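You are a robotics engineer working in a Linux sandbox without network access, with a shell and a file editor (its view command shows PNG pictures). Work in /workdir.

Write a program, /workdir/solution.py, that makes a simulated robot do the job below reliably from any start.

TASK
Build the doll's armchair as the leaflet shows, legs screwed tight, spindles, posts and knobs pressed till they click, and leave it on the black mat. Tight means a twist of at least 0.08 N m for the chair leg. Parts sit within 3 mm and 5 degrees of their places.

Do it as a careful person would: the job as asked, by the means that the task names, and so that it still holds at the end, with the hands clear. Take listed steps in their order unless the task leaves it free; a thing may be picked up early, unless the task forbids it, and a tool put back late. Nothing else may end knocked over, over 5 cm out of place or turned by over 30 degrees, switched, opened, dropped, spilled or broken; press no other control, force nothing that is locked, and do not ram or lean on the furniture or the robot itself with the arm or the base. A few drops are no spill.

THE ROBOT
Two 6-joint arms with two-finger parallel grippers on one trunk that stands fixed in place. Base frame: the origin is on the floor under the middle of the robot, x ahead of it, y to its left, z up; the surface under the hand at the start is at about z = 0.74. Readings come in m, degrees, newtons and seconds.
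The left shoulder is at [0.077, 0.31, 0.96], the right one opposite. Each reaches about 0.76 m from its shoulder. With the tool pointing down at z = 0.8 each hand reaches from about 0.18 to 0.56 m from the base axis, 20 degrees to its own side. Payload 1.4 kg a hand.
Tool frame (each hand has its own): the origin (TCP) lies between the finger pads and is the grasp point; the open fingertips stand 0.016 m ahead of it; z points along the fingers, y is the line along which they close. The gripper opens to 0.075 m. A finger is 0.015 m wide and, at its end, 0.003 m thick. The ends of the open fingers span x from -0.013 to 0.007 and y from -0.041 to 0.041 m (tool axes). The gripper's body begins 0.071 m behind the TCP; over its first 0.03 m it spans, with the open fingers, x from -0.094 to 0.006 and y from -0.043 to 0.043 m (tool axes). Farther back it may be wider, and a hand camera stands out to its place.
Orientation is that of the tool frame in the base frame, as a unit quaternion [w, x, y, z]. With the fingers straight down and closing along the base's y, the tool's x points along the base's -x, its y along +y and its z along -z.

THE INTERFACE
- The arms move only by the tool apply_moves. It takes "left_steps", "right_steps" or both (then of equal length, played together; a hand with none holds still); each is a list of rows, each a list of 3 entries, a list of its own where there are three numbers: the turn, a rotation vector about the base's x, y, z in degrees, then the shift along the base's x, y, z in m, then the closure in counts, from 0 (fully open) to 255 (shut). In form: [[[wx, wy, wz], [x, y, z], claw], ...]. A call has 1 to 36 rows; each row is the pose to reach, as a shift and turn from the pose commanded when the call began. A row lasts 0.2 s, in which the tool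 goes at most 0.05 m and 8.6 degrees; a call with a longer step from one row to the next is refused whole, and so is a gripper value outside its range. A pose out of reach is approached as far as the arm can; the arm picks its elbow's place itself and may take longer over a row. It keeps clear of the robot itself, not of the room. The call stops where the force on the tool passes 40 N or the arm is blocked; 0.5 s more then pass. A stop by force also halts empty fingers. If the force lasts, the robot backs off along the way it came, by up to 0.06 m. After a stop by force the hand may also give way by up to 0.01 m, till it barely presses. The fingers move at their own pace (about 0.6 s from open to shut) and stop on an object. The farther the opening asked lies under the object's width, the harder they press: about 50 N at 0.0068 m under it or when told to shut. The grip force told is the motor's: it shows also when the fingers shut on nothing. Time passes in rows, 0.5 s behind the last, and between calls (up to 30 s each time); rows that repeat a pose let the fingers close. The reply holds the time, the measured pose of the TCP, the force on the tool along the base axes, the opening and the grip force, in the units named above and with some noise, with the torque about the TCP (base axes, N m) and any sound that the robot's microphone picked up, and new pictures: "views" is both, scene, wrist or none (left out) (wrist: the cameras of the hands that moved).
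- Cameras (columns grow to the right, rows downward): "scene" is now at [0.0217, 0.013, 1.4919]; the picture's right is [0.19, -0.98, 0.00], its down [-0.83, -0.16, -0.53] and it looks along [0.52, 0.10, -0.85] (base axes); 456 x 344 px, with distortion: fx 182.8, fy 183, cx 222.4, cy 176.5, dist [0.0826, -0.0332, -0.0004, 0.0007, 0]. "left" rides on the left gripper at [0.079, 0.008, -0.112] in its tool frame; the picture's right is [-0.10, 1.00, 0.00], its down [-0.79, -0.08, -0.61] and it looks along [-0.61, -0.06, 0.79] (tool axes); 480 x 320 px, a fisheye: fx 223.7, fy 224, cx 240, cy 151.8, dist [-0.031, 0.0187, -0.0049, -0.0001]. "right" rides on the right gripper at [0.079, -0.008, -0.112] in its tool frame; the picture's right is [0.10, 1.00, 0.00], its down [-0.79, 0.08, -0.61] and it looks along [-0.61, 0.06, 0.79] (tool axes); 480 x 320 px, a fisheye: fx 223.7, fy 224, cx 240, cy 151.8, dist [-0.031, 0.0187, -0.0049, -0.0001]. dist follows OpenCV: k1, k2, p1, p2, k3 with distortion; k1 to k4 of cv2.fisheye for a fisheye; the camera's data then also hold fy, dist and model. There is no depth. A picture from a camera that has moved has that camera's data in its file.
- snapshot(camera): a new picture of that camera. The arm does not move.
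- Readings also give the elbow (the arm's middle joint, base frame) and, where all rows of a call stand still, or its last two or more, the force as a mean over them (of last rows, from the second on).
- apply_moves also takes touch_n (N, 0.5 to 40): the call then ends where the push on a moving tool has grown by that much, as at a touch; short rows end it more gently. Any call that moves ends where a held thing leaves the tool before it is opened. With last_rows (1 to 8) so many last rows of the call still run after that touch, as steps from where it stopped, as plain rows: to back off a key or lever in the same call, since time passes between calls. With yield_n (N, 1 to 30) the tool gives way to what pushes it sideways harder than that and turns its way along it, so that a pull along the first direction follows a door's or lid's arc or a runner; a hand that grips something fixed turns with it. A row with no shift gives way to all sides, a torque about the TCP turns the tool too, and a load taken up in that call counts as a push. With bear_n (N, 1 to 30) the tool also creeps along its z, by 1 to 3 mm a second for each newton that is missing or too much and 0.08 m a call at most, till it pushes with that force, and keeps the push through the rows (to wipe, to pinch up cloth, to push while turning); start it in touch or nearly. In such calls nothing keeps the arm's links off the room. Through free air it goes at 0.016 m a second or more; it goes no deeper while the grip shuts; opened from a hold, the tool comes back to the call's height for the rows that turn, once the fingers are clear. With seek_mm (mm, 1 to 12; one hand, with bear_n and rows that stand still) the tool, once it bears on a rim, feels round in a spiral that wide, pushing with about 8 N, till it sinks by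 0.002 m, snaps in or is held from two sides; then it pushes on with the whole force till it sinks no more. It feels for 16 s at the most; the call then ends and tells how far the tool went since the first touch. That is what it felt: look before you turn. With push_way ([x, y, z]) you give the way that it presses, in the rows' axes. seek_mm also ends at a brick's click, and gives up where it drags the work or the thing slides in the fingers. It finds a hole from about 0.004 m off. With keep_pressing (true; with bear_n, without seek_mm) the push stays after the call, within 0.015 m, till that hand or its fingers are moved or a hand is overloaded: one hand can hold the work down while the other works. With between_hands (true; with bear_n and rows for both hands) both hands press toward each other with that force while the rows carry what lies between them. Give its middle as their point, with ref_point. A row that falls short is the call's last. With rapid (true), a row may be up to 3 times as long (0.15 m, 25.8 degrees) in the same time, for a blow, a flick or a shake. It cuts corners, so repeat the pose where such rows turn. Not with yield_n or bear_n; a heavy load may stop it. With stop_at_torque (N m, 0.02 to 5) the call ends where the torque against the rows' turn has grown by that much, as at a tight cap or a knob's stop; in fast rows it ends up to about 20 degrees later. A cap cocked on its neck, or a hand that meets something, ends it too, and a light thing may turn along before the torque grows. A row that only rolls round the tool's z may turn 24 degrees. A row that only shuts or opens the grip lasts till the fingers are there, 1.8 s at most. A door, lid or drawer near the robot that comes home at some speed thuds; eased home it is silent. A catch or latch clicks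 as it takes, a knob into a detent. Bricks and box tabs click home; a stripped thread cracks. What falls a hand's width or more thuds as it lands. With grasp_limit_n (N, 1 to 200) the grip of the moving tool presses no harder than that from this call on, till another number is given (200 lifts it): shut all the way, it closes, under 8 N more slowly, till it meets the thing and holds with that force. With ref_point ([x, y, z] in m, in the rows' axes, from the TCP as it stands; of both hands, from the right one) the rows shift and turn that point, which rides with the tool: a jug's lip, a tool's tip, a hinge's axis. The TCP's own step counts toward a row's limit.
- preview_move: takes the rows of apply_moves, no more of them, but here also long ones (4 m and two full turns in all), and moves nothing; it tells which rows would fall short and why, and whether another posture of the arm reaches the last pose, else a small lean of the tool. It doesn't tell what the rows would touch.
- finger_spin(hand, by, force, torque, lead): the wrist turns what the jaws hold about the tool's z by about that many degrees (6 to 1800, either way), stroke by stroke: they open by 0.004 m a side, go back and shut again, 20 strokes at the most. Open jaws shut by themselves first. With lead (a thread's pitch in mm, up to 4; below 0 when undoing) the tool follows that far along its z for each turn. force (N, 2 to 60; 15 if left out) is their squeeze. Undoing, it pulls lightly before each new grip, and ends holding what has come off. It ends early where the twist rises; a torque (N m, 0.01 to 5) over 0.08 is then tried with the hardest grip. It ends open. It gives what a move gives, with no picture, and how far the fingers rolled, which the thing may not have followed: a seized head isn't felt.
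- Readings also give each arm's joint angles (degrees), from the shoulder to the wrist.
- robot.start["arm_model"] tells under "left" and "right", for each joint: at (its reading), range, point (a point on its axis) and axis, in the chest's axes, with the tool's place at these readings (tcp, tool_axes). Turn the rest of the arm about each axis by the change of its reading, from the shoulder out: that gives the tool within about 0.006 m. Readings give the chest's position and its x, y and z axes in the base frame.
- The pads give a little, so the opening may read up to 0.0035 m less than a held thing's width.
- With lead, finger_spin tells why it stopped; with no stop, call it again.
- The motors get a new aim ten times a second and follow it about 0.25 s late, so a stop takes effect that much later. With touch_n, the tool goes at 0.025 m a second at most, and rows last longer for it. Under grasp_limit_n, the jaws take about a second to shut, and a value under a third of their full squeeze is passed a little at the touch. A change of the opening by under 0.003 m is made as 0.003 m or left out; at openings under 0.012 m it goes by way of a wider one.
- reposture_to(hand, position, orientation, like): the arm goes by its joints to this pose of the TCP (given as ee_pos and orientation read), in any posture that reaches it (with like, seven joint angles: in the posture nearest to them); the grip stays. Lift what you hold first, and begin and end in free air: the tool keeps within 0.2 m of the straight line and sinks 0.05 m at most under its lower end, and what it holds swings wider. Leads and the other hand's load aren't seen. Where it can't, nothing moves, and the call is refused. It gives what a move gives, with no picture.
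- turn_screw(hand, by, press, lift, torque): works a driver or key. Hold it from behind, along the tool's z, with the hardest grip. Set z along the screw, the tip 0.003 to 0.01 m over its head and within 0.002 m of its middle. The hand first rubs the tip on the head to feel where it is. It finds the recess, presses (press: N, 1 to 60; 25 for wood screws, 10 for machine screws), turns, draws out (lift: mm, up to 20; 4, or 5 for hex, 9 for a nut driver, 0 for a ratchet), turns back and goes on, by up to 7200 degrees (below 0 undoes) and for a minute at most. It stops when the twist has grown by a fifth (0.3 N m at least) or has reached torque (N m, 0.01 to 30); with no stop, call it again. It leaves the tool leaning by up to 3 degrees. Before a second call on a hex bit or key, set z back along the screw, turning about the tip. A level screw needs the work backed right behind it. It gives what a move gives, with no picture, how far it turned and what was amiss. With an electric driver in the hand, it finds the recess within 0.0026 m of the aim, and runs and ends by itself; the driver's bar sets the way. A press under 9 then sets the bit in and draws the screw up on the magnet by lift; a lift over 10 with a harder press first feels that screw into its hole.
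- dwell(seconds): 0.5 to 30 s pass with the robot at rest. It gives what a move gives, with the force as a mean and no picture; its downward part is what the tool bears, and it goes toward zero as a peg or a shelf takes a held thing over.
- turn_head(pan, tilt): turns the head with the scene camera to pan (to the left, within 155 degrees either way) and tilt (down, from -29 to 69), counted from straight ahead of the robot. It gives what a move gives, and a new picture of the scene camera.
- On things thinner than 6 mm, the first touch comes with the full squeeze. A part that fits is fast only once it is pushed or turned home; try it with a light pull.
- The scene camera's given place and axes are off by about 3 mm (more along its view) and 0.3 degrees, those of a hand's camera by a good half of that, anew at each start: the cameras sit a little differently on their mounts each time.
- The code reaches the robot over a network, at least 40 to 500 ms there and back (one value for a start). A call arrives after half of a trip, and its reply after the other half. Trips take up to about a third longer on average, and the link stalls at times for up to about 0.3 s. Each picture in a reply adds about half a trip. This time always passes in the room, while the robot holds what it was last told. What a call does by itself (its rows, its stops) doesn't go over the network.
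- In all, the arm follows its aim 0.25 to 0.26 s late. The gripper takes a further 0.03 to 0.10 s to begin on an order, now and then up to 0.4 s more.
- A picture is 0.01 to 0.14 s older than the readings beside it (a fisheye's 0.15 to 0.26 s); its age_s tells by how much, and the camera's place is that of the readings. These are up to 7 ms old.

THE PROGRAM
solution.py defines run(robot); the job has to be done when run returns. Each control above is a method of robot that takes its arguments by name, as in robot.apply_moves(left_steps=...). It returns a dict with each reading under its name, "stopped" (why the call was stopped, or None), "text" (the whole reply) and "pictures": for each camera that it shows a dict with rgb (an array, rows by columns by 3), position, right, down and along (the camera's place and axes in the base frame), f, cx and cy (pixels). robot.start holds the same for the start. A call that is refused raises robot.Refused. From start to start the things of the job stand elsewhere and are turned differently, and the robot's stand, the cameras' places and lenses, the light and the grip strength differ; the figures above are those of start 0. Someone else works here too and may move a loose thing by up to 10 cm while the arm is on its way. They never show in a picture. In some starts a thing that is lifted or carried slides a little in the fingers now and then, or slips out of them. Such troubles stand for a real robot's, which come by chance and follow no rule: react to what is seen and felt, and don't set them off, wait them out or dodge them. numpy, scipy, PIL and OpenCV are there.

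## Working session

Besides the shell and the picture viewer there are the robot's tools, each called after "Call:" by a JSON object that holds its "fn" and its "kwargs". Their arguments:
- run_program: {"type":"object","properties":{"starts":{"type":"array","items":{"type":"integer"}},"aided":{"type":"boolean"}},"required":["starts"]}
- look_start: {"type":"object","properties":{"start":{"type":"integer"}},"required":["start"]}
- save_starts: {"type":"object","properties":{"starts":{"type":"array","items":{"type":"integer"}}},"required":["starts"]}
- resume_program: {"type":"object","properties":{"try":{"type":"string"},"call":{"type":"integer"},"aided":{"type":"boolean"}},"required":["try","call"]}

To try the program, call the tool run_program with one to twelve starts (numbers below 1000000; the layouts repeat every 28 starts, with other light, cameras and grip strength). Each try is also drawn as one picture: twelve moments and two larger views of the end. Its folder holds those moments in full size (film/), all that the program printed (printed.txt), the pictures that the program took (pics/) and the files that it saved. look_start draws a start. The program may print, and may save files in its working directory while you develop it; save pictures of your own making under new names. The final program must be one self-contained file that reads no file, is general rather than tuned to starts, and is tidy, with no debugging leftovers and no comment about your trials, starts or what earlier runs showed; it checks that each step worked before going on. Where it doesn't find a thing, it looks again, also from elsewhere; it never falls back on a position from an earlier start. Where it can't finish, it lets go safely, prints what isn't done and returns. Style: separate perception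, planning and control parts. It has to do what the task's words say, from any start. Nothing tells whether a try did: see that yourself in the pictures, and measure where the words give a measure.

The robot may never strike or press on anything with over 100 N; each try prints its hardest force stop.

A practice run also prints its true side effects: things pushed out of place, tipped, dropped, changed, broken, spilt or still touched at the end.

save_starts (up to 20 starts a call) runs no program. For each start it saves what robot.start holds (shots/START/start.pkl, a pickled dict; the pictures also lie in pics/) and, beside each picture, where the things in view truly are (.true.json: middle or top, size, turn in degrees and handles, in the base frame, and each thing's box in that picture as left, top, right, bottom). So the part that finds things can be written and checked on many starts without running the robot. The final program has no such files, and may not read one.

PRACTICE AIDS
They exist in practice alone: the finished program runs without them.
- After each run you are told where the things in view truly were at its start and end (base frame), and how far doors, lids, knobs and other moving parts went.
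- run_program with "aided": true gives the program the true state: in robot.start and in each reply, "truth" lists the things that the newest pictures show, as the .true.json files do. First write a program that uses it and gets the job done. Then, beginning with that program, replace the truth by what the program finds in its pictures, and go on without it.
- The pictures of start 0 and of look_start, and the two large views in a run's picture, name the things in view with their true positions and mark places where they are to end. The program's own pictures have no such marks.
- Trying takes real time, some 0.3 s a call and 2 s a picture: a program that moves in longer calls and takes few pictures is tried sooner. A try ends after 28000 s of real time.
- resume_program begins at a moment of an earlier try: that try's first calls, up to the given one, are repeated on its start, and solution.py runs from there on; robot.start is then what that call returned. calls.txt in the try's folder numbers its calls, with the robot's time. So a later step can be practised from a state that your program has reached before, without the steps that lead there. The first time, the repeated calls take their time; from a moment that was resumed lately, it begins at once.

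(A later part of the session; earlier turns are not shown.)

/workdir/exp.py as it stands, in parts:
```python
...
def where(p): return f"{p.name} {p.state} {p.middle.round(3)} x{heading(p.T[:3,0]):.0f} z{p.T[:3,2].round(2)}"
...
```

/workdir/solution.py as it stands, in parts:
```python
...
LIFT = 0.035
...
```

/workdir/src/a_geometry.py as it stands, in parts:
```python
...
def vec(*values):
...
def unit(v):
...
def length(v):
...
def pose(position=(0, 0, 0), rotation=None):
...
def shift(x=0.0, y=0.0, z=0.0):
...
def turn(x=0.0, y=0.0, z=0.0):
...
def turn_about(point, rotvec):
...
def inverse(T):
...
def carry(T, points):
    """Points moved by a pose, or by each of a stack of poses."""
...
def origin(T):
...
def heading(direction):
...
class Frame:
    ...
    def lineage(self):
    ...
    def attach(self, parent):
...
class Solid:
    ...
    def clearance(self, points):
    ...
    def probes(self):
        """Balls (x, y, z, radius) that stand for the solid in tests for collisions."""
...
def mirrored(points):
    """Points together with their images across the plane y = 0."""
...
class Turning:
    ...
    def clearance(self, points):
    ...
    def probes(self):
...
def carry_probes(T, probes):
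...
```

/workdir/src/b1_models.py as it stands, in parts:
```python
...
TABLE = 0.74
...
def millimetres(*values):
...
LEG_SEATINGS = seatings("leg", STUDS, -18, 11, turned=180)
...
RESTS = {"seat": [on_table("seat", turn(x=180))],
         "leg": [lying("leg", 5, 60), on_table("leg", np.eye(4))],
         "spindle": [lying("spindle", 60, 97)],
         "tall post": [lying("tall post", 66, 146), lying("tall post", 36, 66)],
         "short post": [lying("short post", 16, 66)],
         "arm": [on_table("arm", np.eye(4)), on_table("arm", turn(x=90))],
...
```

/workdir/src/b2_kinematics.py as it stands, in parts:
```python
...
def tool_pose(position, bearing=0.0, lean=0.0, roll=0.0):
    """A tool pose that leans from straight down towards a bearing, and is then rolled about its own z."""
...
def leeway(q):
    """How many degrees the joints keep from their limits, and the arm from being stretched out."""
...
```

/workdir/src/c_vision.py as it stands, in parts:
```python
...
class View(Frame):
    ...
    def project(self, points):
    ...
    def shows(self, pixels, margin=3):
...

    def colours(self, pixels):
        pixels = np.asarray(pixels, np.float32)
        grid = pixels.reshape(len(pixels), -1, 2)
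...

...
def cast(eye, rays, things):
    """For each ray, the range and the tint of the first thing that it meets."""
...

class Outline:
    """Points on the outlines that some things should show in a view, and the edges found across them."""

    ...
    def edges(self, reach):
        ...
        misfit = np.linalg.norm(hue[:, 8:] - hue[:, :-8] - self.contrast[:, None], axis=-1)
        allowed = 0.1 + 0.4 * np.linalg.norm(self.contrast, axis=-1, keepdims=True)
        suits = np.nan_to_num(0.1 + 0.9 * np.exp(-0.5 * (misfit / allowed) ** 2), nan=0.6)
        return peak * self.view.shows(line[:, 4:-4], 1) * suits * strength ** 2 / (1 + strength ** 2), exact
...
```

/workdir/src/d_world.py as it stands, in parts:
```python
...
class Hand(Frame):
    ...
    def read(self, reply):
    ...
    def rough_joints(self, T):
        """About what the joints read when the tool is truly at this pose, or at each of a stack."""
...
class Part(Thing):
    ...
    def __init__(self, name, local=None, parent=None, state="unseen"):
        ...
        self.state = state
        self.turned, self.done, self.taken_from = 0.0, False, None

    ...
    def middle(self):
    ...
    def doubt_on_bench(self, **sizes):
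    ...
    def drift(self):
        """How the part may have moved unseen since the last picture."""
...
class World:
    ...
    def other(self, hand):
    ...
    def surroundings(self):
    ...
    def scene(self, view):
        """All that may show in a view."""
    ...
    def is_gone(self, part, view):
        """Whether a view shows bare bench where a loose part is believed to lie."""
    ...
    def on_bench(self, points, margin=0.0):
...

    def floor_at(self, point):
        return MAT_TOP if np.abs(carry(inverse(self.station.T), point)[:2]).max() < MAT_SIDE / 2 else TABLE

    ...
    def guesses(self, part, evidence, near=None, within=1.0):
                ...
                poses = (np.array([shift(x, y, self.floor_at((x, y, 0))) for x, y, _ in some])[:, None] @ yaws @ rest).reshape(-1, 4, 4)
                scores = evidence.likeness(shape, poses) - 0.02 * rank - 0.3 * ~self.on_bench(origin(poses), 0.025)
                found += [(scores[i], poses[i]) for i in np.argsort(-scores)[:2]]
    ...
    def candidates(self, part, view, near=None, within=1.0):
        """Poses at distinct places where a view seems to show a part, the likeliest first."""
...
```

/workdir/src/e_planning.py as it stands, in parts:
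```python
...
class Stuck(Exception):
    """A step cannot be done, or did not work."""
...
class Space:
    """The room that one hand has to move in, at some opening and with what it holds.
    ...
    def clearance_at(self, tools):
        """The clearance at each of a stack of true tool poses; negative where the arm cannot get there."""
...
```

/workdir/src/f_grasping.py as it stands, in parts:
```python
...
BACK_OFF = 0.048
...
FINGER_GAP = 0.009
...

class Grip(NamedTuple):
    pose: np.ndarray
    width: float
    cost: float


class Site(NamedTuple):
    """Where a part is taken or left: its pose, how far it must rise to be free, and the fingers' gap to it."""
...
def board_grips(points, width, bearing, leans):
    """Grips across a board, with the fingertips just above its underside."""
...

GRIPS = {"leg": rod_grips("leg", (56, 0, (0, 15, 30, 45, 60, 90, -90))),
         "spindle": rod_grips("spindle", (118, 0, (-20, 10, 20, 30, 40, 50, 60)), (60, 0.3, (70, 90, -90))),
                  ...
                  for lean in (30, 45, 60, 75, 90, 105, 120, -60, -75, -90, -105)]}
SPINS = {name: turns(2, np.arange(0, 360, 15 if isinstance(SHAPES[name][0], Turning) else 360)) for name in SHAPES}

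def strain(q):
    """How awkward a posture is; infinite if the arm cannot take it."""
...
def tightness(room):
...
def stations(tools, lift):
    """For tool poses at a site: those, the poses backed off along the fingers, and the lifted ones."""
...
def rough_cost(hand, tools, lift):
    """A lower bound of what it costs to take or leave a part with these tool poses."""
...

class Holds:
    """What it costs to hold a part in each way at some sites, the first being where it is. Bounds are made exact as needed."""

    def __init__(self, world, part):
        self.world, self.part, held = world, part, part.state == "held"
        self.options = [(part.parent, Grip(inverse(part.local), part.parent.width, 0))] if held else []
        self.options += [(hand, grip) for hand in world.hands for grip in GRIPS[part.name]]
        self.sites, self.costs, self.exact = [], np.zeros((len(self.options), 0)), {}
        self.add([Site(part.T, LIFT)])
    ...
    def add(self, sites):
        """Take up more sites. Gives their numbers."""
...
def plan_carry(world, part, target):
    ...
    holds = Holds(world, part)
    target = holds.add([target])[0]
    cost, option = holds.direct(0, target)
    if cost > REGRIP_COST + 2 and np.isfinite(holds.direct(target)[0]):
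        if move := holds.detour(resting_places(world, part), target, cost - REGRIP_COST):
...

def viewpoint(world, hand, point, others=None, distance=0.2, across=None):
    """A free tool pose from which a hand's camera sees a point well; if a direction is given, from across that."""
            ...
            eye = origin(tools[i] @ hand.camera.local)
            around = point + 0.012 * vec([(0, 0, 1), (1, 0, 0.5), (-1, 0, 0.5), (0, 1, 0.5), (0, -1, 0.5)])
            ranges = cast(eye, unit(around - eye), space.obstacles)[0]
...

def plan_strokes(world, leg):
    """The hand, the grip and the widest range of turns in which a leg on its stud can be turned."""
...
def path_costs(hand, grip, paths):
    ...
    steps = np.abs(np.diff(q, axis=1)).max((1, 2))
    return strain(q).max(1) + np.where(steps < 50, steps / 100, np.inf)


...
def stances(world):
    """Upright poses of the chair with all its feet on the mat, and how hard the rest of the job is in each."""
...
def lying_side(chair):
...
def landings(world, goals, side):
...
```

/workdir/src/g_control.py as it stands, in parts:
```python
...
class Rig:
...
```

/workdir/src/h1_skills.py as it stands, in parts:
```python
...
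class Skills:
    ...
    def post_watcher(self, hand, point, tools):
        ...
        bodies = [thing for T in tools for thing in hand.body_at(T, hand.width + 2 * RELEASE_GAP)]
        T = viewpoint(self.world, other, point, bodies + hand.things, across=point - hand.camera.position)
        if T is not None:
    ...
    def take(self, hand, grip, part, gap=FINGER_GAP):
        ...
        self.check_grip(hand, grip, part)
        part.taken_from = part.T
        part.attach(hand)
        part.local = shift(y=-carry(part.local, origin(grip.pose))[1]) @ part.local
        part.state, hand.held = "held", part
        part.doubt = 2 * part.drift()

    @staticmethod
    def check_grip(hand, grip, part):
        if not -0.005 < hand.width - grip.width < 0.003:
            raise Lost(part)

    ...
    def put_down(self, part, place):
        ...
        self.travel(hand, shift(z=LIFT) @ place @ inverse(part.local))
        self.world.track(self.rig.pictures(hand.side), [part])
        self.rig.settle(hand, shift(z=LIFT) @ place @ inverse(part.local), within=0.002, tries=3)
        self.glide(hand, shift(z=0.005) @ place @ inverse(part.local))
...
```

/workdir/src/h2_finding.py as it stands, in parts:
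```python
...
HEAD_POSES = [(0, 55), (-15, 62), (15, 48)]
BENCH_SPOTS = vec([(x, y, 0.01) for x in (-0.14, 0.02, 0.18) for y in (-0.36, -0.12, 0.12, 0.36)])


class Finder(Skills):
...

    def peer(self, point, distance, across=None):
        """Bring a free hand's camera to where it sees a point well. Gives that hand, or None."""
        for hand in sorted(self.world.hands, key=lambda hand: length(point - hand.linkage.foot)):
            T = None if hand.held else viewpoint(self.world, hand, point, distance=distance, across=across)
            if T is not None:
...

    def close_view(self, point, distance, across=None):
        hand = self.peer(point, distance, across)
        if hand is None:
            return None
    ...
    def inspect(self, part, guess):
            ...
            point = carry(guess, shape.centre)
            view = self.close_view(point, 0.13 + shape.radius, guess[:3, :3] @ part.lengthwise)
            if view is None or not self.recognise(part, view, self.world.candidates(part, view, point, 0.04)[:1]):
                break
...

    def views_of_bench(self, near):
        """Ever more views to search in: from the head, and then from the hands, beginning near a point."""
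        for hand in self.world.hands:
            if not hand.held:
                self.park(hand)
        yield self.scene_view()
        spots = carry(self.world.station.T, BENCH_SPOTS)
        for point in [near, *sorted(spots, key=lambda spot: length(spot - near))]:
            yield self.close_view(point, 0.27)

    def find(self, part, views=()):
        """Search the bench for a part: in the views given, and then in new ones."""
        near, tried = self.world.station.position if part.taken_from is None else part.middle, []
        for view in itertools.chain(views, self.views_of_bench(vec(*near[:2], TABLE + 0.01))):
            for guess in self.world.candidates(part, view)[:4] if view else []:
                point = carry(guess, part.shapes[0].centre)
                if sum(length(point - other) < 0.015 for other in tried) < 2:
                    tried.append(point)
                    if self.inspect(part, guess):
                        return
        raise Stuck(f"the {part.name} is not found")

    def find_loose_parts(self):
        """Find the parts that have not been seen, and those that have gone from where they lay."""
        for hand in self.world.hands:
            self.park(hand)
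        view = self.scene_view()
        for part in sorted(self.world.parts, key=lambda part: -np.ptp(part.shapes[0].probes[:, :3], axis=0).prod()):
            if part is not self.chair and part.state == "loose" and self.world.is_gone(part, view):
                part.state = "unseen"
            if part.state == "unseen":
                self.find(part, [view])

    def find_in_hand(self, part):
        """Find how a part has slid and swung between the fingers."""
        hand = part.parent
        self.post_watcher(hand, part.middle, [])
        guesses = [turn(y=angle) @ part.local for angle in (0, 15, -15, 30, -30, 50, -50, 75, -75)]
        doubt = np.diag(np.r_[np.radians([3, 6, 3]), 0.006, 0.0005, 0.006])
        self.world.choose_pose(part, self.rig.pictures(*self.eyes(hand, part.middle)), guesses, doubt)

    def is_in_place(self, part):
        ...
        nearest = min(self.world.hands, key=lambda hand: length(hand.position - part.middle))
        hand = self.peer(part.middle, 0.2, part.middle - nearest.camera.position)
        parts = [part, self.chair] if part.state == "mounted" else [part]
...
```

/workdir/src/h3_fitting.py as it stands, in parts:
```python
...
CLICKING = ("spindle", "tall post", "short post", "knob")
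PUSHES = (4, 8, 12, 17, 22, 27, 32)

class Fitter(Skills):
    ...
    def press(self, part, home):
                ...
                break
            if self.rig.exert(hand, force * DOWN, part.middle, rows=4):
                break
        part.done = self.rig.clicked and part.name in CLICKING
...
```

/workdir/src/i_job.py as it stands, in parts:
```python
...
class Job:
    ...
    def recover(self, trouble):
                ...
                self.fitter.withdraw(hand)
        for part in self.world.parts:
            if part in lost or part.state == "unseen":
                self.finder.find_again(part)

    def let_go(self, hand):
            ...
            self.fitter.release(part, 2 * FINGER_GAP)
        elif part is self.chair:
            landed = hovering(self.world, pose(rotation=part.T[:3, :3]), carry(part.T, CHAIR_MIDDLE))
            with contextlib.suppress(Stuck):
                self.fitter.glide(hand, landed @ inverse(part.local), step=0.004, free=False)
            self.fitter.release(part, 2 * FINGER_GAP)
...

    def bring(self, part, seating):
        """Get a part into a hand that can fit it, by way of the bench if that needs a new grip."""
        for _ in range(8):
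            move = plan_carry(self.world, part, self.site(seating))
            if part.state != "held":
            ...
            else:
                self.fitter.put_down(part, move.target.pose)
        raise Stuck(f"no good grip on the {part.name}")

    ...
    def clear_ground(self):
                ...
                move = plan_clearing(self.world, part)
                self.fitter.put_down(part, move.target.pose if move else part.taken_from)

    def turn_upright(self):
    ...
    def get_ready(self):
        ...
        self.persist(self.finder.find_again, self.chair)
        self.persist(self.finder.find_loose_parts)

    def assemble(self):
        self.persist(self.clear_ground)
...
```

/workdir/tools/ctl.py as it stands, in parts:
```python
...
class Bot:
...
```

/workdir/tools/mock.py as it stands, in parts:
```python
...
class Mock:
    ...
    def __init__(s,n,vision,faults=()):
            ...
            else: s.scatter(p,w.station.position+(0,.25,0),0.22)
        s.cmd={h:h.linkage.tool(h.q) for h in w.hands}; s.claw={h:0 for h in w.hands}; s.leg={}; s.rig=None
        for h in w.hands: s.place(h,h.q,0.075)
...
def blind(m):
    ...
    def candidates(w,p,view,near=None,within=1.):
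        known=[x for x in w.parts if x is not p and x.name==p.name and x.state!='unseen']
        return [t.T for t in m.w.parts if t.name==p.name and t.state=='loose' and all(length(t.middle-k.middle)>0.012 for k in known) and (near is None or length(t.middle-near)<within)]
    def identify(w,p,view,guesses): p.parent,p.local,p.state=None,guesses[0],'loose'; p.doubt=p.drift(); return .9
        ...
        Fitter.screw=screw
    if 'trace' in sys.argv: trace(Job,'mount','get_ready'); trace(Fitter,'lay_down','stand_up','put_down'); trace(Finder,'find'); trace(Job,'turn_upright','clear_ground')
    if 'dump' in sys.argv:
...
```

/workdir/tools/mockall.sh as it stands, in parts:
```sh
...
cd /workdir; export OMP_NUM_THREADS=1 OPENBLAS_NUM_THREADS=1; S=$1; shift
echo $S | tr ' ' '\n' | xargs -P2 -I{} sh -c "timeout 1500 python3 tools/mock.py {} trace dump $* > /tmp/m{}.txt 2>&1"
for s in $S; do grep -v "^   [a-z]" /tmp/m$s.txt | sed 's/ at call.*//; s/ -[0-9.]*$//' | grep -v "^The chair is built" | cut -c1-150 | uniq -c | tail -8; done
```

View /workdir/view/k.png

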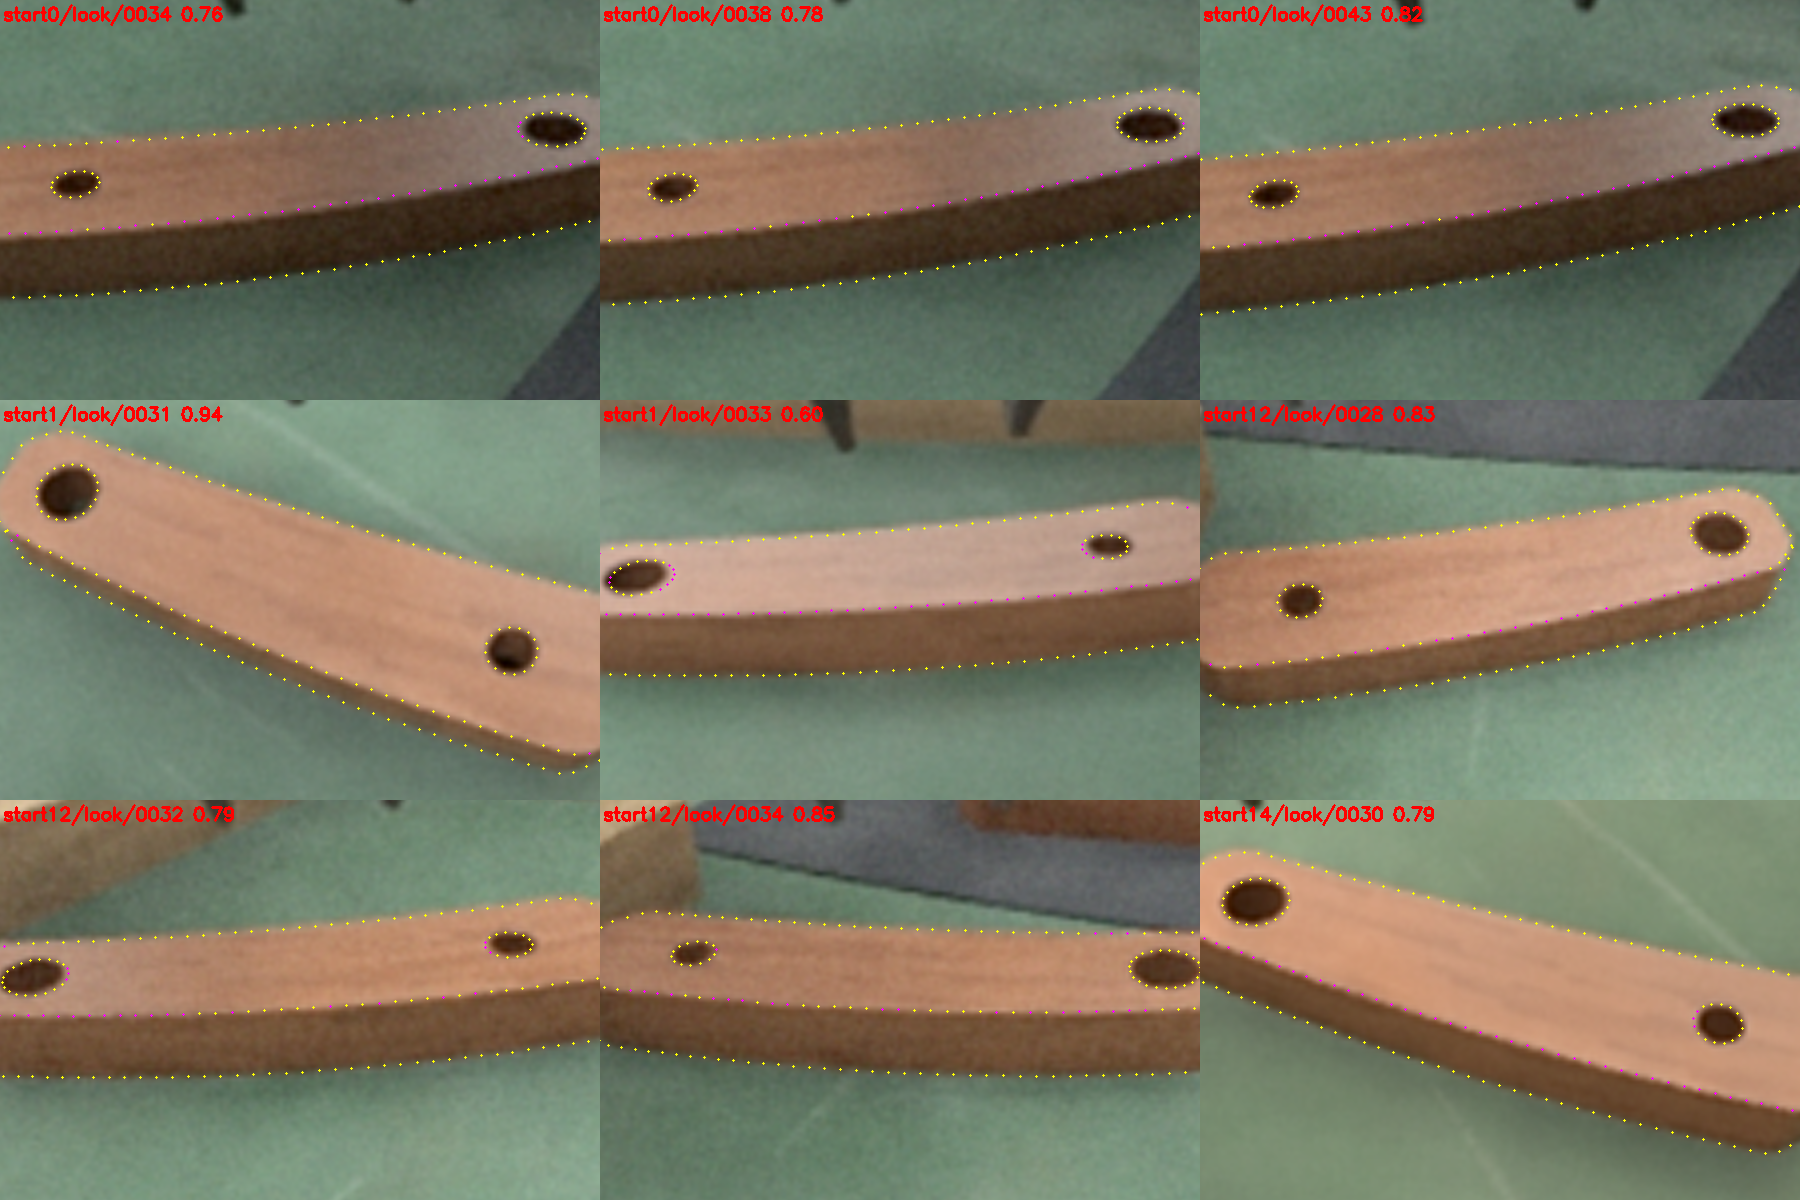

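```bash
cd /workdir; cp -r src bak/src_1520; python3 - <<'EOF'
def sub(p,*pairs):
    s=open(p).read()
    for a,b in zip(pairs[::2],pairs[1::2]):
        assert s.count(a)==1,(p,a,s.count(a))
        s=s.replace(a,b)
    open(p,'w').write(s)
sub('src/c_vision.py','''        allowed = 0.1 + 0.4 * np.linalg.norm(self.contrast, axis=-1, keepdims=True)
''','''        allowed = 0.1 + 0.4 * np.linalg.norm(self.contrast, axis=-1, keepdims=True) + 0.1 * ~self.contrast.any(-1, keepdims=True)
''',
'''    def colours(self, pixels):
''','''    def bares(self, points, scene):
        """Which points are in the picture with nothing in front of them."""
        return self.shows(self.project(points), 15) & in_sight(self.position, points, scene)

    def colours(self, pixels):
''',
'''class Outline:
''','''def in_sight(eye, points, things, depth=0.0):
    """Which points an eye sees past some things, or finds no deeper than so far behind their surfaces."""
    return cast(eye, unit(points - eye), things)[0] > np.linalg.norm(points - eye, axis=1) - depth


class Outline:
''')
sub('src/f_grasping.py','''class Grip(NamedTuple):
    pose: np.ndarray
    width: float
    cost: float
''','''class Grip(NamedTuple):
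    """The tool's pose on a part. A grip that is not square to the part serves only to move it to a better place."""
    pose: np.ndarray
    width: float
    cost: float
    square: bool = True
''',
'''GRIPS = {"leg":''','''def askew(grips):
    return [grip._replace(cost=grip.cost + 3, square=False) for grip in grips]


GRIPS = {"leg":''',
'''SPINS = {name''','''for skew in (-30, 30):
    GRIPS["arm"] += askew(board_grips([(0, 0, 0), (-30, 0, 1), (30, 0, 1)], 44, skew, (0, 20, 35)))
    GRIPS["crest"] += askew(board_grips([(0, 0, 0)] + mirrored([(0, 40, 1)]), 36, 90 + skew, (0, 20, 35)))
GRIPS["knob"] += askew([Grip(tool_pose(millimetres(0, 0, 11), 0, lean, roll) @ pose(-millimetres(1.5, 0, 8.5)), 0.024, 0)
                        for lean in (72, 90, 108) for roll in range(30, 360, 30) if roll != 180])
SPINS = {name''',
'''Grip(inverse(part.local), part.parent.width, 0))]''','''part.grip._replace(pose=inverse(part.local), cost=0))]''',
'''    target = holds.add([target])[0]
''','''    target = holds.add([target])[0]
    holds.costs[[not grip.square for _, grip in holds.options], target] = np.inf
''',
'''    return strain(q).max(1) + np.where(steps < 50, steps / 100, np.inf)
''','''    return strain(q).max(1) + 3 * strain(q[:, :2]).max(1) + np.where(steps < 50, steps / 100, np.inf)
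''' if False else '''    return strain(q).max(1) + 12 / leeway(q[:, :2]).min(1).clip(1) + np.where(steps < 50, steps / 100, np.inf)
''')
s=open('src/f_grasping.py').read()
a=s.index('def viewpoint'); b=s.index('def plan_strokes')
s=s[:a]+'''def viewpoint(world, hand, point, others=None, distance=0.2, across=None, depth=0.025):
    """A free tool pose from which a hand's camera sees a point well; if a direction is given, from across that.

    The point may lie so deep inside whatever is there.
    """
    tools, costs = [], []
    for bearing, elevation, aside, reach in itertools.product(range(-120, 121, 15), (20, 35, 50, 65, 80), (-25, 0, 25), (0.85, 1.1, 1.4)):
        T = tool_pose((0, 0, 0), bearing + aside, max(72 - elevation, 2))
        sight = tool_pose((0, 0, 0), bearing, 90 - elevation)[:3, 2]
        tools.append(pose(point - distance * reach * sight - carry(T, origin(hand.camera.local))) @ T)
        alike = 0 if across is None else math.cos(math.radians(bearing - heading(across))) ** 2
        costs.append(2 * reach + 1.5 * alike + abs(elevation - 40) / 50 + abs(aside) / 200)
    tools = np.array(tools)
    costs += strain(hand.rough_joints(tools)) + 0.3 * np.linalg.norm(origin(tools) - hand.position, axis=1)
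    costs[origin(tools)[:, 2] < TABLE + 0.055] = np.inf
    space = Space(world, hand, others=others)
    around = point + depth / 2 * vec([(0, 0, 1), (1, 0, 0.5), (-1, 0, 0.5), (0, 1, 0.5), (0, -1, 0.5)])
    for some in np.array_split(np.argsort(costs), 25):
        some = some[np.isfinite(costs[some])]
        for i in some[space.clearance_at(tools[some]) > 0.02] if len(some) else []:
            if in_sight(origin(tools[i] @ hand.camera.local), around, space.obstacles, depth).all():
                return tools[i]
    return None


'''+s[b:]
open('src/f_grasping.py','w').write(s)
sub('src/d_world.py','''self.turned, self.done, self.taken_from = 0.0, False, None''','''self.turned, self.done, self.taken_from, self.grip = 0.0, False, None, None''',
''' - 0.3 * ~self.on_bench(origin(poses), 0.025)''',''' - 0.1 * ~self.on_bench(origin(poses), 0.025)''',
'''    def floor_at(self, point):
''','''    def bench_spots(self):
        """Points all over the bench in front of the leaflet at which a small part may lie."""
        spots = carry(self.station.T, [(x, y, 0.01) for x in np.arange(-0.21, 0.3, 0.015) for y in np.arange(-0.465, 0.47, 0.015)])
        free = np.min([thing.clearance(spots) for thing in self.racks + self.parts if getattr(thing, "state", "") != "unseen"], axis=0) > 0.008
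        return spots[free & ((carry(inverse(self.leaflet.T), spots)[:, :2] ** (1, 2) < (-0.01, 0.05)) @ (2, -1) >= 0)]

    def floor_at(self, point):
''')
s=open('src/d_world.py').read()
a=s.index('        free = np.min([thing.clearance(spots) for thing in self.racks + self.parts'); b=s.index('    def floor_at')
s=s[:a]+'''        free = np.min([thing.clearance(spots) for thing in self.surroundings()], axis=0) > 0.007
        behind, beside, _ = carry(inverse(self.leaflet.T), spots).T
        return spots[free & ((behind < 0) | (np.abs(beside) > 0.22))]

'''+s[b:]
open('src/d_world.py','w').write(s)
sub('src/h1_skills.py','''        part.taken_from = part.T
        part.attach(hand)''','''        part.taken_from, part.grip = part.T, grip
        part.attach(hand)''',
'''        part.doubt = 2 * part.drift()

    @staticmethod
    def check_grip(hand, grip, part):
        if not -0.005 < hand.width - grip.width < 0.003:
''','''        part.doubt = 2 * part.drift() if grip.square else part.doubt_on_bench(tilt=3, yaw=15, xy=0.004, z=0.001)

    @staticmethod
    def check_grip(hand, grip, part):
        if not (-0.005 if grip.square else -0.55 * grip.width) < hand.width - grip.width < 0.003 + 0.003 * (not grip.square):
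''')
sub('src/h2_finding.py','''BENCH_SPOTS = vec([(x, y, 0.01) for x in (-0.14, 0.02, 0.18) for y in (-0.36, -0.12, 0.12, 0.36)])
''','',
'''    def peer(self, point, distance, across=None):''','''    def peer(self, point, distance, across=None, depth=0.025):''',
'''distance=distance, across=across)''','''None, distance, across, depth)''',
'''    def close_view(self, point, distance, across=None):
        hand = self.peer(point, distance, across)
''','''    def close_view(self, point, distance, across=None, depth=0.0):
        hand = self.peer(point, distance, across, depth)
''',
'''            view = self.close_view(point, 0.13 + shape.radius, guess[:3, :3] @ part.lengthwise)
''','''            depth = 0.025 if seen or part is self.chair else 0.004
            view = self.close_view(point, 0.13 + shape.radius, guess[:3, :3] @ part.lengthwise, depth)
''')
s=open('src/h2_finding.py').read()
a=s.index('    def views_of_bench'); b=s.index('    def find_in_hand')
s=s[:a]+'''    def views_of_bench(self, near):
        """Ever more views to search in: from the head, and then from the hands.

        Those go first to what is hidden from the head and what is near a point, until they have shown all of the bench.
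        """
        for hand in self.world.hands:
            if not hand.held:
                self.park(hand)
        view, spots = self.scene_view(), self.world.bench_spots()
        spots = spots[np.argsort(np.linalg.norm(spots - near, axis=1) + 0.35 * view.bares(spots, self.world.scene(view)))]
        yield view
        while len(spots):
            view, distances = self.close_view(spots[0], 0.22), np.linalg.norm(spots - spots[0], axis=1)
            if view is None:
                spots = spots[distances > 0.04]
                continue
            shown = view.bares(spots, self.world.scene(view)) & (np.linalg.norm(spots - view.position, axis=1) < 0.38)
            spots = spots[~shown & (distances > 0.02)]
            yield view

    def search(self, part, views):
        """Inspect the places where some views seem to show a part. Tells whether it was found."""
        tried = []
        for view in views:
            for guess in self.world.candidates(part, view)[:3]:
                point = carry(guess, part.shapes[0].centre)
                if sum(length(point - other) < 0.015 for other in tried) < 2:
                    tried.append(point)
                    if self.inspect(part, guess):
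                        return True
        return False

    def find(self, part):
        """Search the whole bench for a part, beginning where it was last or where its like lie."""
        alike = [other.position for other in self.world.parts if other.name == part.name and other.state == "loose"]
        near = part.middle if part.taken_from is not None else alike[0] if alike else self.world.station.position
        if not self.search(part, self.views_of_bench(vec(*near[:2], TABLE + 0.01))):
            raise Stuck(f"the {part.name} is not found")

    def find_loose_parts(self, thoroughly=False):
        """Look for the parts that have not been seen, and for those that have gone from where they lay."""
        for hand in self.world.hands:
            self.park(hand)
        view = self.scene_view()
        for part in sorted(self.world.parts, key=lambda part: -np.ptp(part.shapes[0].probes[:, :3], axis=0).prod()):
            if part is not self.chair and part.state == "loose" and self.world.is_gone(part, view):
                part.state, part.taken_from = "unseen", part.T
            if part.state == "unseen" and not self.search(part, [view]) and (thoroughly or part.name != "knob"):
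                self.find(part)

'''+s[b:]
open('src/h2_finding.py','w').write(s)
sub('src/i_job.py','''        for part in self.world.parts:
            if part in lost or part.state == "unseen":
                self.finder.find_again(part)
''','''        for part in set(lost):
            self.finder.find_again(part)
''' .replace('set(lost)','dict.fromkeys(lost)'),
'''        for _ in range(8):
            move = plan_carry''','''        if part.state == "unseen":
            self.finder.find(part)
        for _ in range(8):
            move = plan_carry''',
'''        self.persist(self.finder.find_loose_parts)
        self.persist(self.clear_ground)
''','''        self.persist(self.finder.find_loose_parts, True)
        self.persist(self.clear_ground)
''')
sub('src/h3_fitting.py','PUSHES = (4, 8, 12, 17, 22, 27, 32)','PUSHES = (4, 8, 12, 16, 20, 24, 28, 32, 36, 40, 44)\nHARDEST_PUSH = 33',
'''            if self.rig.exert(hand, force * DOWN, part.middle, rows=4):
''','''            if length(hand.force) > HARDEST_PUSH or self.rig.exert(hand, force * DOWN, part.middle, rows=4):
''')
EOF
grep -n "unseen" src/i_job.py; sed -n '/^def mirrored/,/^def /p;/^class Thing/,$p' src/a_geometry.py
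```

```text
67:        return min(spares, key=lambda part: (("held", "loose", "racked", "unseen").index(part.state),
72:        if part.state == "unseen":
def mirrored(points):
    """Points together with their images across the plane y = 0."""
    return [(p[0], side * p[1], *p[2:]) for p in points for side in (1, -1)]


def oblong(x, y):
class Thing(Frame):
    """A rigid thing made of solids."""

    def __init__(self, name, shapes, local, doubt=None, parent=None):
        super().__init__(local, doubt, parent)
        self.name, self.shapes = name, shapes

    @property
    def probes(self):
        return np.vstack([shape.probes for shape in self.shapes])

    def clearance(self, points):
        points = carry(inverse(self.T), points)
        return np.min([shape.clearance(points) for shape in self.shapes if len(shape.probes)], axis=0)


def carry_probes(T, probes):
    centres = carry(T, probes[:, :3])
    return np.concatenate([centres, np.broadcast_to(probes[:, 3:], centres.shape[:-1] + (1,))], -1)
```

```bash
cd /workdir; cat > tools/sub.py <<'EOF'
def sub(p,*pairs):
    s=open(p).read()
    for a,b in zip(pairs[::2],pairs[1::2]):
        assert s.count(a)==1,(p,a,s.count(a))
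        s=s.replace(a,b)
    open(p,'w').write(s)
def between(p,a,b,new):
    s=open(p).read(); i=s.index(a); j=s.index(b,i) if b else len(s)
    open(p,'w').write(s[:i]+new+s[j:])
EOF
python3 - <<'EOF'
exec(open('tools/sub.py').read())
sub('src/h2_finding.py','''            depth = 0.025 if seen or part is self.chair else 0.004
            view = self.close_view(point, 0.13 + shape.radius, guess[:3, :3] @ part.lengthwise, depth)
''','''            sight = point, 0.13 + shape.radius, guess[:3, :3] @ part.lengthwise
            view = part.state == "unseen" and self.close_view(*sight, 0.004) or self.close_view(*sight, 0.025)
''')
between('src/h2_finding.py','    def views_of_bench(self, near)','        for hand in self.world.hands:\n            if not hand.held','''    def views_of_bench(self, part):
        """Ever more views to search for a part in: from the head, and then from the hands, until all of the bench is shown.

        The hands look first at what is hidden from the head, and near where the part was last or where its like lie.
        """
        alike = [other.position for other in self.world.parts if other.name == part.name and other.state == "loose"]
        near = part.middle if part.taken_from is not None else alike[0] if alike else self.world.station.position
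''')
sub('src/h2_finding.py','np.linalg.norm(spots - near, axis=1) + 0.35','np.linalg.norm((spots - near)[:, :2], axis=1) + 0.35')
between('src/h2_finding.py','    def find(self, part):','    def find_loose_parts','''    def find(self, part):
        if not self.search(part, self.views_of_bench(part)):
            raise Stuck(f"the {part.name} is not found")

''')
sub('src/h2_finding.py','''                self.find(part)

    def find_in_hand''','''                self.search(part, self.views_of_bench(part))

    def find_in_hand''',
'''        elif part is self.chair:
            self.inspect(part, part.T) or self.find(part)
        elif part.state not in ("racked", "mounted") or not self.is_in_place(part):
''','''        elif part is self.chair:
            self.inspect(part, part.T) or self.find(part)
        elif not (self.inspect(part, part.T) if part.state == "loose" else part.state != "unseen" and self.is_in_place(part)):
''')
sub('src/h1_skills.py','''        self.world.track(self.rig.pictures(hand.side), [part])
''','''        self.world.track(self.rig.pictures(hand.side), [part] * part.grip.square)
''')
sub('src/i_job.py','''                self.fitter.put_down(part, move.target.pose)
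        raise''','''                self.set_down(part, move.target.pose)
        raise''',
'''                self.fitter.put_down(part, move.target.pose if move else part.taken_from)
''','''                self.set_down(part, move.target.pose if move else part.taken_from)
''',
'''    def bring(self, part, seating):
''','''    def set_down(self, part, place):
        self.fitter.put_down(part, place)
        self.finder.find_again(part)

    def bring(self, part, seating):
''')
sub('tools/mock.py','''        s.cmd={h:''','''        if 'rackknob' in sys.argv:
            k=w.parts[5]; k.local=w.station.T@shift(0.136+s.rng.uniform(0.0115,0.014),s.rng.uniform(0.15,0.36))@turn(z=s.rng.uniform(0,360))@RESTS['knob'][0]; print('MOCK: knob at',k.middle.round(3),round(heading(k.T[:3,2])))
        s.cmd={h:''',
'''        return [t.T for t in m.w.parts if t.name==p.name and t.state=='loose' and''','''        return [t.T for t in m.w.parts if t.name==p.name and t.state=='loose' and (t.name!='knob' or view.bares(t.middle[None],[x for x in w.scene(view) if x.name!='knob'])[0]) and''',
"trace(Finder,'find')","trace(Finder,'search')")
EOF
export OMP_NUM_THREADS=1; tools/mockall.sh "0 5" fast;  tools/mockall.sh "12 3" fast rackknob; grep -h "search\|put_down" /tmp/m12.txt /tmp/m3.txt
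```

```text
      1 start 0: robot 1173s calls 563 pics 163 cpu 224 takes 23 true mounted 16 yaw -45 [-0. -0.]
      6 Trouble: the chair cannot be stood up
      1 Giving up: the chair cannot be stood up
      1 Not done: 3 x spindle, 2 x tall post, 2 x short post, 2 x arm, 1 x crest, 2 x knob, standing the chair on the mat
      1 start 5: robot 353s calls 171 pics 56 cpu 55 takes 6 true mounted 4 yaw -44 [0.013 0.015]
      1 MOCK: knob at [0.576 0.35  0.749]
      6 Trouble: the knob is not found
      1 Giving up: the knob is not found
      1 Not done: 1 x knob
      1 start 12: robot 1951s calls 900 pics 330 cpu 192 takes 20 true mounted 15 yaw -45 [-0.    -0.022]
      1 MOCK: knob at [0.577 0.258 0.749] 34
      6 Trouble: no way to bring the knob to its place
      1 Giving up: no way to bring the knob to its place
      1 Not done: 1 x knob
      1 start 3: robot 1084s calls 536 pics 153 cpu 197 takes 20 true mounted 15 yaw -45 [-0. -0.]
   search crest  cpu 0 robot 6
   search arm  cpu 0 robot 5
   search arm  cpu 0 robot 3
   search knob  cpu 0 robot 4
   search knob  cpu 0 robot 0
   put_down arm  cpu 2 robot 19
   search knob  cpu 0 robot 0
   search knob  cpu 11 robot 105
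   put_down arm  cpu 1 robot 17
   put_down crest  cpu 0 robot 16
   search knob  cpu 17 robot 129
   search knob  cpu 16 robot 131
   search knob  cpu 14 robot 131
   search knob  cpu 17 robot 131
   search knob  cpu 17 robot 131
   search knob  cpu 17 robot 131
   search crest  cpu 0 robot 5
   search arm  cpu 0 robot 5
   search arm  cpu 0 robot 4
   search knob  cpu 1 robot 6
   search knob  cpu 0 robot 0
   put_down knob  cpu 0 robot 13
   search knob  cpu 0 robot 0
   search knob  cpu 6 robot 39
   put_down arm  cpu 0 robot 12
   put_down arm  cpu 0 robot 14
```

```bash
cd /workdir; export OMP_NUM_THREADS=1; cat > tools/t45.py <<'EOF'
exec(open('/workdir/tools/libw.py').read())
exec(open('/workdir/tools/t36.py').read().split('for n,k in')[0].split('\n',1)[1])
w=true_world(3)
w.parts=[p for p in w.parts if p.name in('seat',)]+[w.parts[4]]; k=w.parts[-1]; k.state='loose'; h=w.hands[0]
print(w.station.position, w.leaflet.position)
for y in (0.156,0.2,0.26,0.32,0.36):
  k.local=w.station.T@shift(0.136+0.0105,y)@RESTS['knob'][0]; res=[]
  for pad in ((-1,0,8.5),(1.5,0,8.5),(3,0,9.5)):
    sp=Space(w,h,0.024+0.008,[k],others=[],bare=True)
    combos=list(itertools.product(range(-100,101,10),range(0,60,5),range(-90,91,15)))
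    T=np.array([tool_pose(k.middle,b,l,r)@pose(-millimetres(pad)) for b,l,r in combos])
    c=sp.clearance_at(stations(T,LIFT).reshape(-1,4,4)).reshape(5,-1).min(0)
    i=np.argsort(-c)[:3]; print(y,pad,[(combos[j],round(1000*c[j],1)) for j in i],(c>0.001).sum())
EOF
python3 tools/t45.py | sed 's/np.float64//g'; python3 tools/t43.py 5 | head -14 | sed 's/np.[a-z]*64//g' | cut -c1-200
```

```text
[ 0.4285 -0.0143  0.74  ] [ 0.6036 -0.1135  0.74  ]
0.156 (-1, 0, 8.5) [((-10, 15, 0), (2.6)), ((-10, 20, 0), (1.1)), ((-20, 15, 0), (0.6))] 2
0.156 (1.5, 0, 8.5) [((0, 15, 15), (3.5)), ((0, 20, 15), (3.5)), ((-10, 15, 0), (3.4))] 14
0.156 (3, 0, 9.5) [((10, 15, 15), (4.4)), ((10, 15, 30), (4.1)), ((0, 15, 15), (3.9))] 29
0.2 (-1, 0, 8.5) [((0, 10, 0), (0.9)), ((-20, 10, -15), (-0.4)), ((0, 15, 0), (-0.7))] 0
0.2 (1.5, 0, 8.5) [((-10, 10, -15), (1.5)), ((0, 15, 0), (1.5)), ((20, 15, 15), (0.8))] 2
0.2 (3, 0, 9.5) [((-30, 15, -30), (3.4)), ((30, 15, 30), (3.4)), ((0, 15, 0), (2.7))] 8
0.26 (-1, 0, 8.5) [((0, 10, 0), (0.9)), ((20, 10, 15), (-0.3)), ((-20, 10, -15), (-0.4))] 0
0.26 (1.5, 0, 8.5) [((30, 10, 30), (3.7)), ((-30, 10, -30), (3.6)), ((0, 10, 0), (3.2))] 8
0.26 (3, 0, 9.5) [((-30, 10, -30), (4.9)), ((0, 10, 0), (4.5)), ((-30, 15, -30), (3.4))] 16
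0.32 (-1, 0, 8.5) [((0, 10, 0), (0.9)), ((20, 10, 15), (-0.3)), ((-20, 10, -15), (-0.4))] 0
0.32 (1.5, 0, 8.5) [((30, 10, 30), (3.7)), ((-30, 10, -30), (3.6)), ((0, 10, 0), (3.2))] 8
0.32 (3, 0, 9.5) [((30, 10, 30), (5.0)), ((-30, 10, -30), (4.9)), ((0, 10, 0), (4.5))] 18
0.36 (-1, 0, 8.5) [((30, 10, 15), (5.1)), ((0, 10, -15), (5.1)), ((20, 10, 0), (5.1))] 17
0.36 (1.5, 0, 8.5) [((10, 10, 0), (6.4)), ((20, 10, 0), (5.9)), ((30, 10, 15), (5.6))] 47
0.36 (3, 0, 9.5) [((10, 10, 0), (7.6)), ((0, 10, -15), (6.8)), ((30, 10, 15), (6.4))] 89
[ 0.381  -0.0162  0.74  ] [('seat', array([ 0.388, -0.008,  0.826])), ('arm', array([0.295, 0.216, 0.747])), ('arm', array([0.36 , 0.35 , 0.747])), ('crest', array([ 0.273, -0.333,  0.753])), ('knob',
 [-0.698 -0.075  0.712 -0.001]
 [ 0.    -0.995 -0.105  0.826]
 [ 0.     0.     0.     1.   ]] 270
9 [((5.2), 'r', 24)]
False
((-90.0), (0), (nan), 'right', array([28.,  0.,  0.,  0., 17., 72.]), -45, (0))
((-90.0), (0), (nan), 'right', array([28.,  0.,  0.,  0., 17., 72.]), -45, (0))
((-90.0), (0), (nan), 'right', array([ 38.,   0.,   0.,   0.,  19., -98.]), -60, (0))
((-90.0), (4), (nan), 'right', array([39.,  0.,  0.,  0., -1., 78.]), -30, (3))
((-90.0), (0), (nan), 'right', array([28.,  0.,  0.,  0., 17., 72.]), -45, (0))
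[[-100.  100.]
 [ -88.  118.]
 [   2.  175.]
```

```bash
cd /workdir; export OMP_NUM_THREADS=1; python3 - <<'EOF'
exec(open('tools/sub.py').read())
sub('src/f_grasping.py','''strain(q).max(1) + 12 / leeway(q[:, :2]).min(1).clip(1) + np.where''','''strain(q).max(1) + (6 / leeway(q).min(1).clip(1)) ** 2 + np.where''')
between('src/f_grasping.py','def askew(grips)','GRIPS = {"leg"','')
between('src/f_grasping.py','for skew in (-30, 30)','SPINS = {','')
sub('src/f_grasping.py','''class Holds:
''','''def askew_grips(world, hand, part):
    """The freest grips from above on a part that lies hemmed in, whichever way it points."""
    size, along = np.ptp(part.probes[:, :3], axis=0).max(), part.T[:3, :3] @ part.lengthwise
    points = [part.middle + share * size * along for share in ((-0.25, 0, 0.25) if size > 0.05 else (0,))]
    tools = np.array([tool_pose(point, bearing, lean) @ shift(-0.002)
                      for point, bearing, lean in itertools.product(points, range(-100, 101, 10), (0, 5, 10, 15, 20, 25, 35))])
    rise = world.floor_at(part.middle) + 0.0025 - carry(tools, millimetres([(5, 0, 16), (-5, 0, 16)]))[..., 2].min(1)
    tools[:, :3, 3] += tools[:, :3, 2] * (rise / tools[:, 2, 2])[:, None]
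    balls = carry_probes(inverse(tools) @ part.T, part.probes)
    widths = 2 * ((np.abs(balls[..., 1]) + balls[..., 3]) * (np.abs(balls[..., 0] + 0.004) < 0.013)).max(1)
    cost = np.where(widths < 0.048, rough_cost(hand, tools, LIFT), np.inf)
    tools, widths, cost = (values[np.isfinite(cost)] for values in (tools, widths, cost))
    if len(tools):
        space = Space(world, hand, np.median(widths) + FINGER_GAP, [part], others=[], bare=True)
        cost += tightness(space.clearance_at(stations(tools, LIFT)[::2].reshape(-1, 4, 4)).reshape(3, -1).min(0))
    return [Grip(inverse(part.T) @ tools[i], widths[i], 4.0, False) for i in np.argsort(cost)[:4] if np.isfinite(cost[i])]


class Holds:
''',
'''        self.sites, self.costs, self.exact = [], np.zeros''','''        if part.state == "loose":
            self.options += [(hand, grip) for hand in world.hands for grip in askew_grips(world, hand, part)]
        self.sites, self.costs, self.exact = [], np.zeros''')
between('src/f_grasping.py','def viewpoint(','    tools, costs = [], []','''def viewpoint(world, hand, point, others=None, distance=0.2, across=None, depth=0.0):
    """A free tool pose from which a hand's camera sees a point well; if a direction is given, from across that.

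    With a depth, the point may lie so far inside whatever is there.
    """
''')
between('src/f_grasping.py','    around = point + depth','def plan_strokes','''    around = point + 0.012 * vec([(0, 0, 1), (1, 0, 0.5), (-1, 0, 0.5), (0, 1, 0.5), (0, -1, 0.5)] if depth else
                                 [(0, 0, height) for height in (-0.5, -0.2, 0.1, 0.4, 0.7)])
    best, most = None, 0
    for some in np.array_split(np.argsort(costs), 25):
        some = some[np.isfinite(costs[some])]
        for T in tools[some][space.clearance_at(tools[some]) > 0.02] if len(some) else []:
            count = in_sight(origin(T @ hand.camera.local), around, space.obstacles, depth).sum()
            if count == len(around):
                return T
            if count > most and not depth:
                best, most = T, count
    return best


''')
sub('src/h1_skills.py','across=point - hand.camera.position)','across=point - hand.camera.position, depth=0.025)')
sub('src/h2_finding.py','''            sight = point, 0.13 + shape.radius, guess[:3, :3] @ part.lengthwise
            view = part.state == "unseen" and self.close_view(*sight, 0.004) or self.close_view(*sight, 0.025)
''','''            view = self.close_view(point, 0.13 + shape.radius, guess[:3, :3] @ part.lengthwise, part)
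''',
'''    def peer(self, point, distance, across=None, depth=0.025):''','''    def peer(self, point, distance, across=None, part=None):''',
'''None, distance, across, depth)''','''None, distance, across, part)''',
'''    def close_view(self, point, distance, across=None, depth=0.0):
        hand = self.peer(point, distance, across, depth)
''','''    def close_view(self, point, distance, across=None, part=None):
        hand = self.peer(point, distance, across, part)
''',
'''part.middle - nearest.camera.position)''','''part.middle - nearest.camera.position, part)''',
'''            shown = view.bares(spots, self.world.scene(view))''','''            shown = view.bares(spots - (0, 0, 0.005), self.world.scene(view))''',
'''0.35 * view.bares(spots, self''','''0.35 * view.bares(spots - (0, 0, 0.005), self''')
# one way of judging sight for all: the part looked at, and what it is on, do not count as hiding it
between('src/f_grasping.py','def viewpoint(','    tools, costs = [], []','''def viewpoint(world, hand, point, others=None, distance=0.2, across=None, part=None):
    """A free tool pose from which a hand's camera sees a point, or a part that is there; if a direction is given, from across that."""
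''')
between('src/f_grasping.py','    around = point + 0.012','def plan_strokes','''    hiding = [thing for thing in space.obstacles if part not in thing.lineage() and thing.clearance(point[None])[0] > 0.001]
    around, best, most = point + np.outer(np.linspace(-0.005, 0.009, 5), (0, 0, 1)), None, 0
    for some in np.array_split(np.argsort(costs), 25):
        some = some[np.isfinite(costs[some])]
        for T in tools[some][space.clearance_at(tools[some]) > 0.02] if len(some) else []:
            count = in_sight(origin(T @ hand.camera.local), around, hiding).sum()
            if count == len(around):
                return T
            if count > most:
                best, most = T, count
    return best


''')
sub('src/h1_skills.py','across=point - hand.camera.position, depth=0.025)','across=point - hand.camera.position, part=hand.held)')
sub('src/c_vision.py','''def in_sight(eye, points, things, depth=0.0):
    """Which points an eye sees past some things, or finds no deeper than so far behind their surfaces."""
    return cast(eye, unit(points - eye), things)[0] > np.linalg.norm(points - eye, axis=1) - depth
''','''def in_sight(eye, points, things):
    """Which points an eye sees past some things."""
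    return cast(eye, unit(points - eye), things)[0] > np.linalg.norm(points - eye, axis=1)
''')
EOF
sed -n '/^def inverse/,/^def /p' src/a_geometry.py
cat > tools/t46.py <<'EOF'
exec(open('/workdir/tools/libw.py').read())
rng=np.random.default_rng(0)
for n in map(int,sys.argv[1:]):
    w=true_world(n); t=time.process_time()
    for x in LEG_SEATINGS: mount(w,x)
    w.chair.local=turn_about(w.chair.position,(0,0,-rng.uniform(20,60)))@w.chair.local
    w.parts=[p for p in w.parts if not(p.state=='loose' and p is not w.chair and length(p.middle-w.station.position)<0.19)]
    g=stances(w)
    try: plan=plan_laying(w,g)
    except Stuck: print(n,'none'); continue
    w.chair.local=plan.path[-1]; side=lying_side(w.chair); ways=landings(w,g,side); o=plan_standing(w,ways); ok=0
    for dx,dy,a in ((5,0,4),(-5,0,-4),(0,5,-4),(0,-5,4),(6,6,0),(6,-6,0)):
        w.chair.local=shift(dx/1000,dy/1000)@turn_about(origin(plan.path[-1]),(0,0,a))@plan.path[-1]; ok+=plan_standing(w,ways) is not None
    lw=lambda o: round(leeway(o.hand.rough_joints(np.concatenate([o.path[:1]@o.grip.pose@shift(z=-BACK_OFF),o.path@o.grip.pose]))).min())
    print(n,'cost %.1f'%plan.cost,plan.hand.side,lw(plan),'side',side,o.hand.side,lw(o),'tipped',o.tipped,'yaw',round(heading(o.path[-1][:3,0])),'ok',ok,'cpu %.0f'%(time.process_time()-t),flush=True)
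EOF
(python3 tools/t46.py $(seq 0 2 27) > /tmp/a.txt & python3 tools/t46.py $(seq 1 2 27) > /tmp/b.txt; wait); sort -n /tmp/a.txt /tmp/b.txt
```

```text
def inverse(T):
    return np.linalg.inv(T)


def carry(T, points):
0 cost 6.0 left 34 side 270 right 11 tipped 24 yaw -30 ok 6 cpu 11
1 cost 6.1 right 24 side 180 left 12 tipped 20 yaw -75 ok 6 cpu 10
2 cost 6.1 right 28 side 180 left 8 tipped 12 yaw -75 ok 6 cpu 10
3 cost 6.0 left 24 side 270 right 11 tipped 24 yaw -30 ok 6 cpu 11
4 cost 6.1 left 34 side 270 left 18 tipped 24 yaw -45 ok 6 cpu 10
5 cost 6.3 left 14 side 180 left 17 tipped 20 yaw -75 ok 6 cpu 14
6 cost 6.4 left 31 side 270 left 24 tipped 24 yaw -45 ok 6 cpu 10
7 cost 6.1 left 26 side 270 right 13 tipped 24 yaw -30 ok 6 cpu 11
8 cost 6.1 right 21 side 180 left 8 tipped 12 yaw -75 ok 6 cpu 9
9 cost 6.0 left 24 side 270 left 22 tipped 24 yaw -45 ok 6 cpu 11
10 cost 6.3 right 27 side 180 left 6 tipped 12 yaw -75 ok 6 cpu 12
11 cost 6.1 right 15 side 180 left 13 tipped 20 yaw -75 ok 6 cpu 11
12 cost 6.8 left 35 side 270 left 9 tipped 24 yaw -60 ok 6 cpu 9
13 cost 6.0 right 30 side 180 left 9 tipped 12 yaw -75 ok 6 cpu 13
14 cost 6.1 left 33 side 270 left 24 tipped 24 yaw -45 ok 6 cpu 10
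15 cost 5.9 left 27 side 270 left 22 tipped 24 yaw -45 ok 6 cpu 10
16 cost 6.0 left 30 side 270 right 12 tipped 24 yaw -30 ok 6 cpu 11
17 cost 6.3 left 23 side 270 right 11 tipped 20 yaw -30 ok 6 cpu 11
18 cost 6.4 right 26 side 180 left 6 tipped 12 yaw -75 ok 6 cpu 12
19 cost 6.3 right 21 side 90 left 9 tipped 24 yaw -15 ok 6 cpu 11
20 cost 6.0 left 26 side 270 right 8 tipped 20 yaw -45 ok 6 cpu 10
21 cost 6.0 left 27 side 270 left 17 tipped 24 yaw -45 ok 6 cpu 10
22 cost 6.7 left 12 side 180 left 8 tipped 20 yaw -75 ok 6 cpu 14
23 cost 6.9 left 28 side 270 left 8 tipped 24 yaw -60 ok 6 cpu 10
24 cost 6.6 right 15 side 90 left 16 tipped 20 yaw -30 ok 6 cpu 13
25 cost 6.5 right 23 side 90 left 12 tipped 20 yaw 0 ok 6 cpu 12
26 cost 6.2 left 30 side 270 left 22 tipped 24 yaw -45 ok 6 cpu 10
27 cost 6.0 left 22 side 270 right 8 tipped 20 yaw -45 ok 6 cpu 10
```

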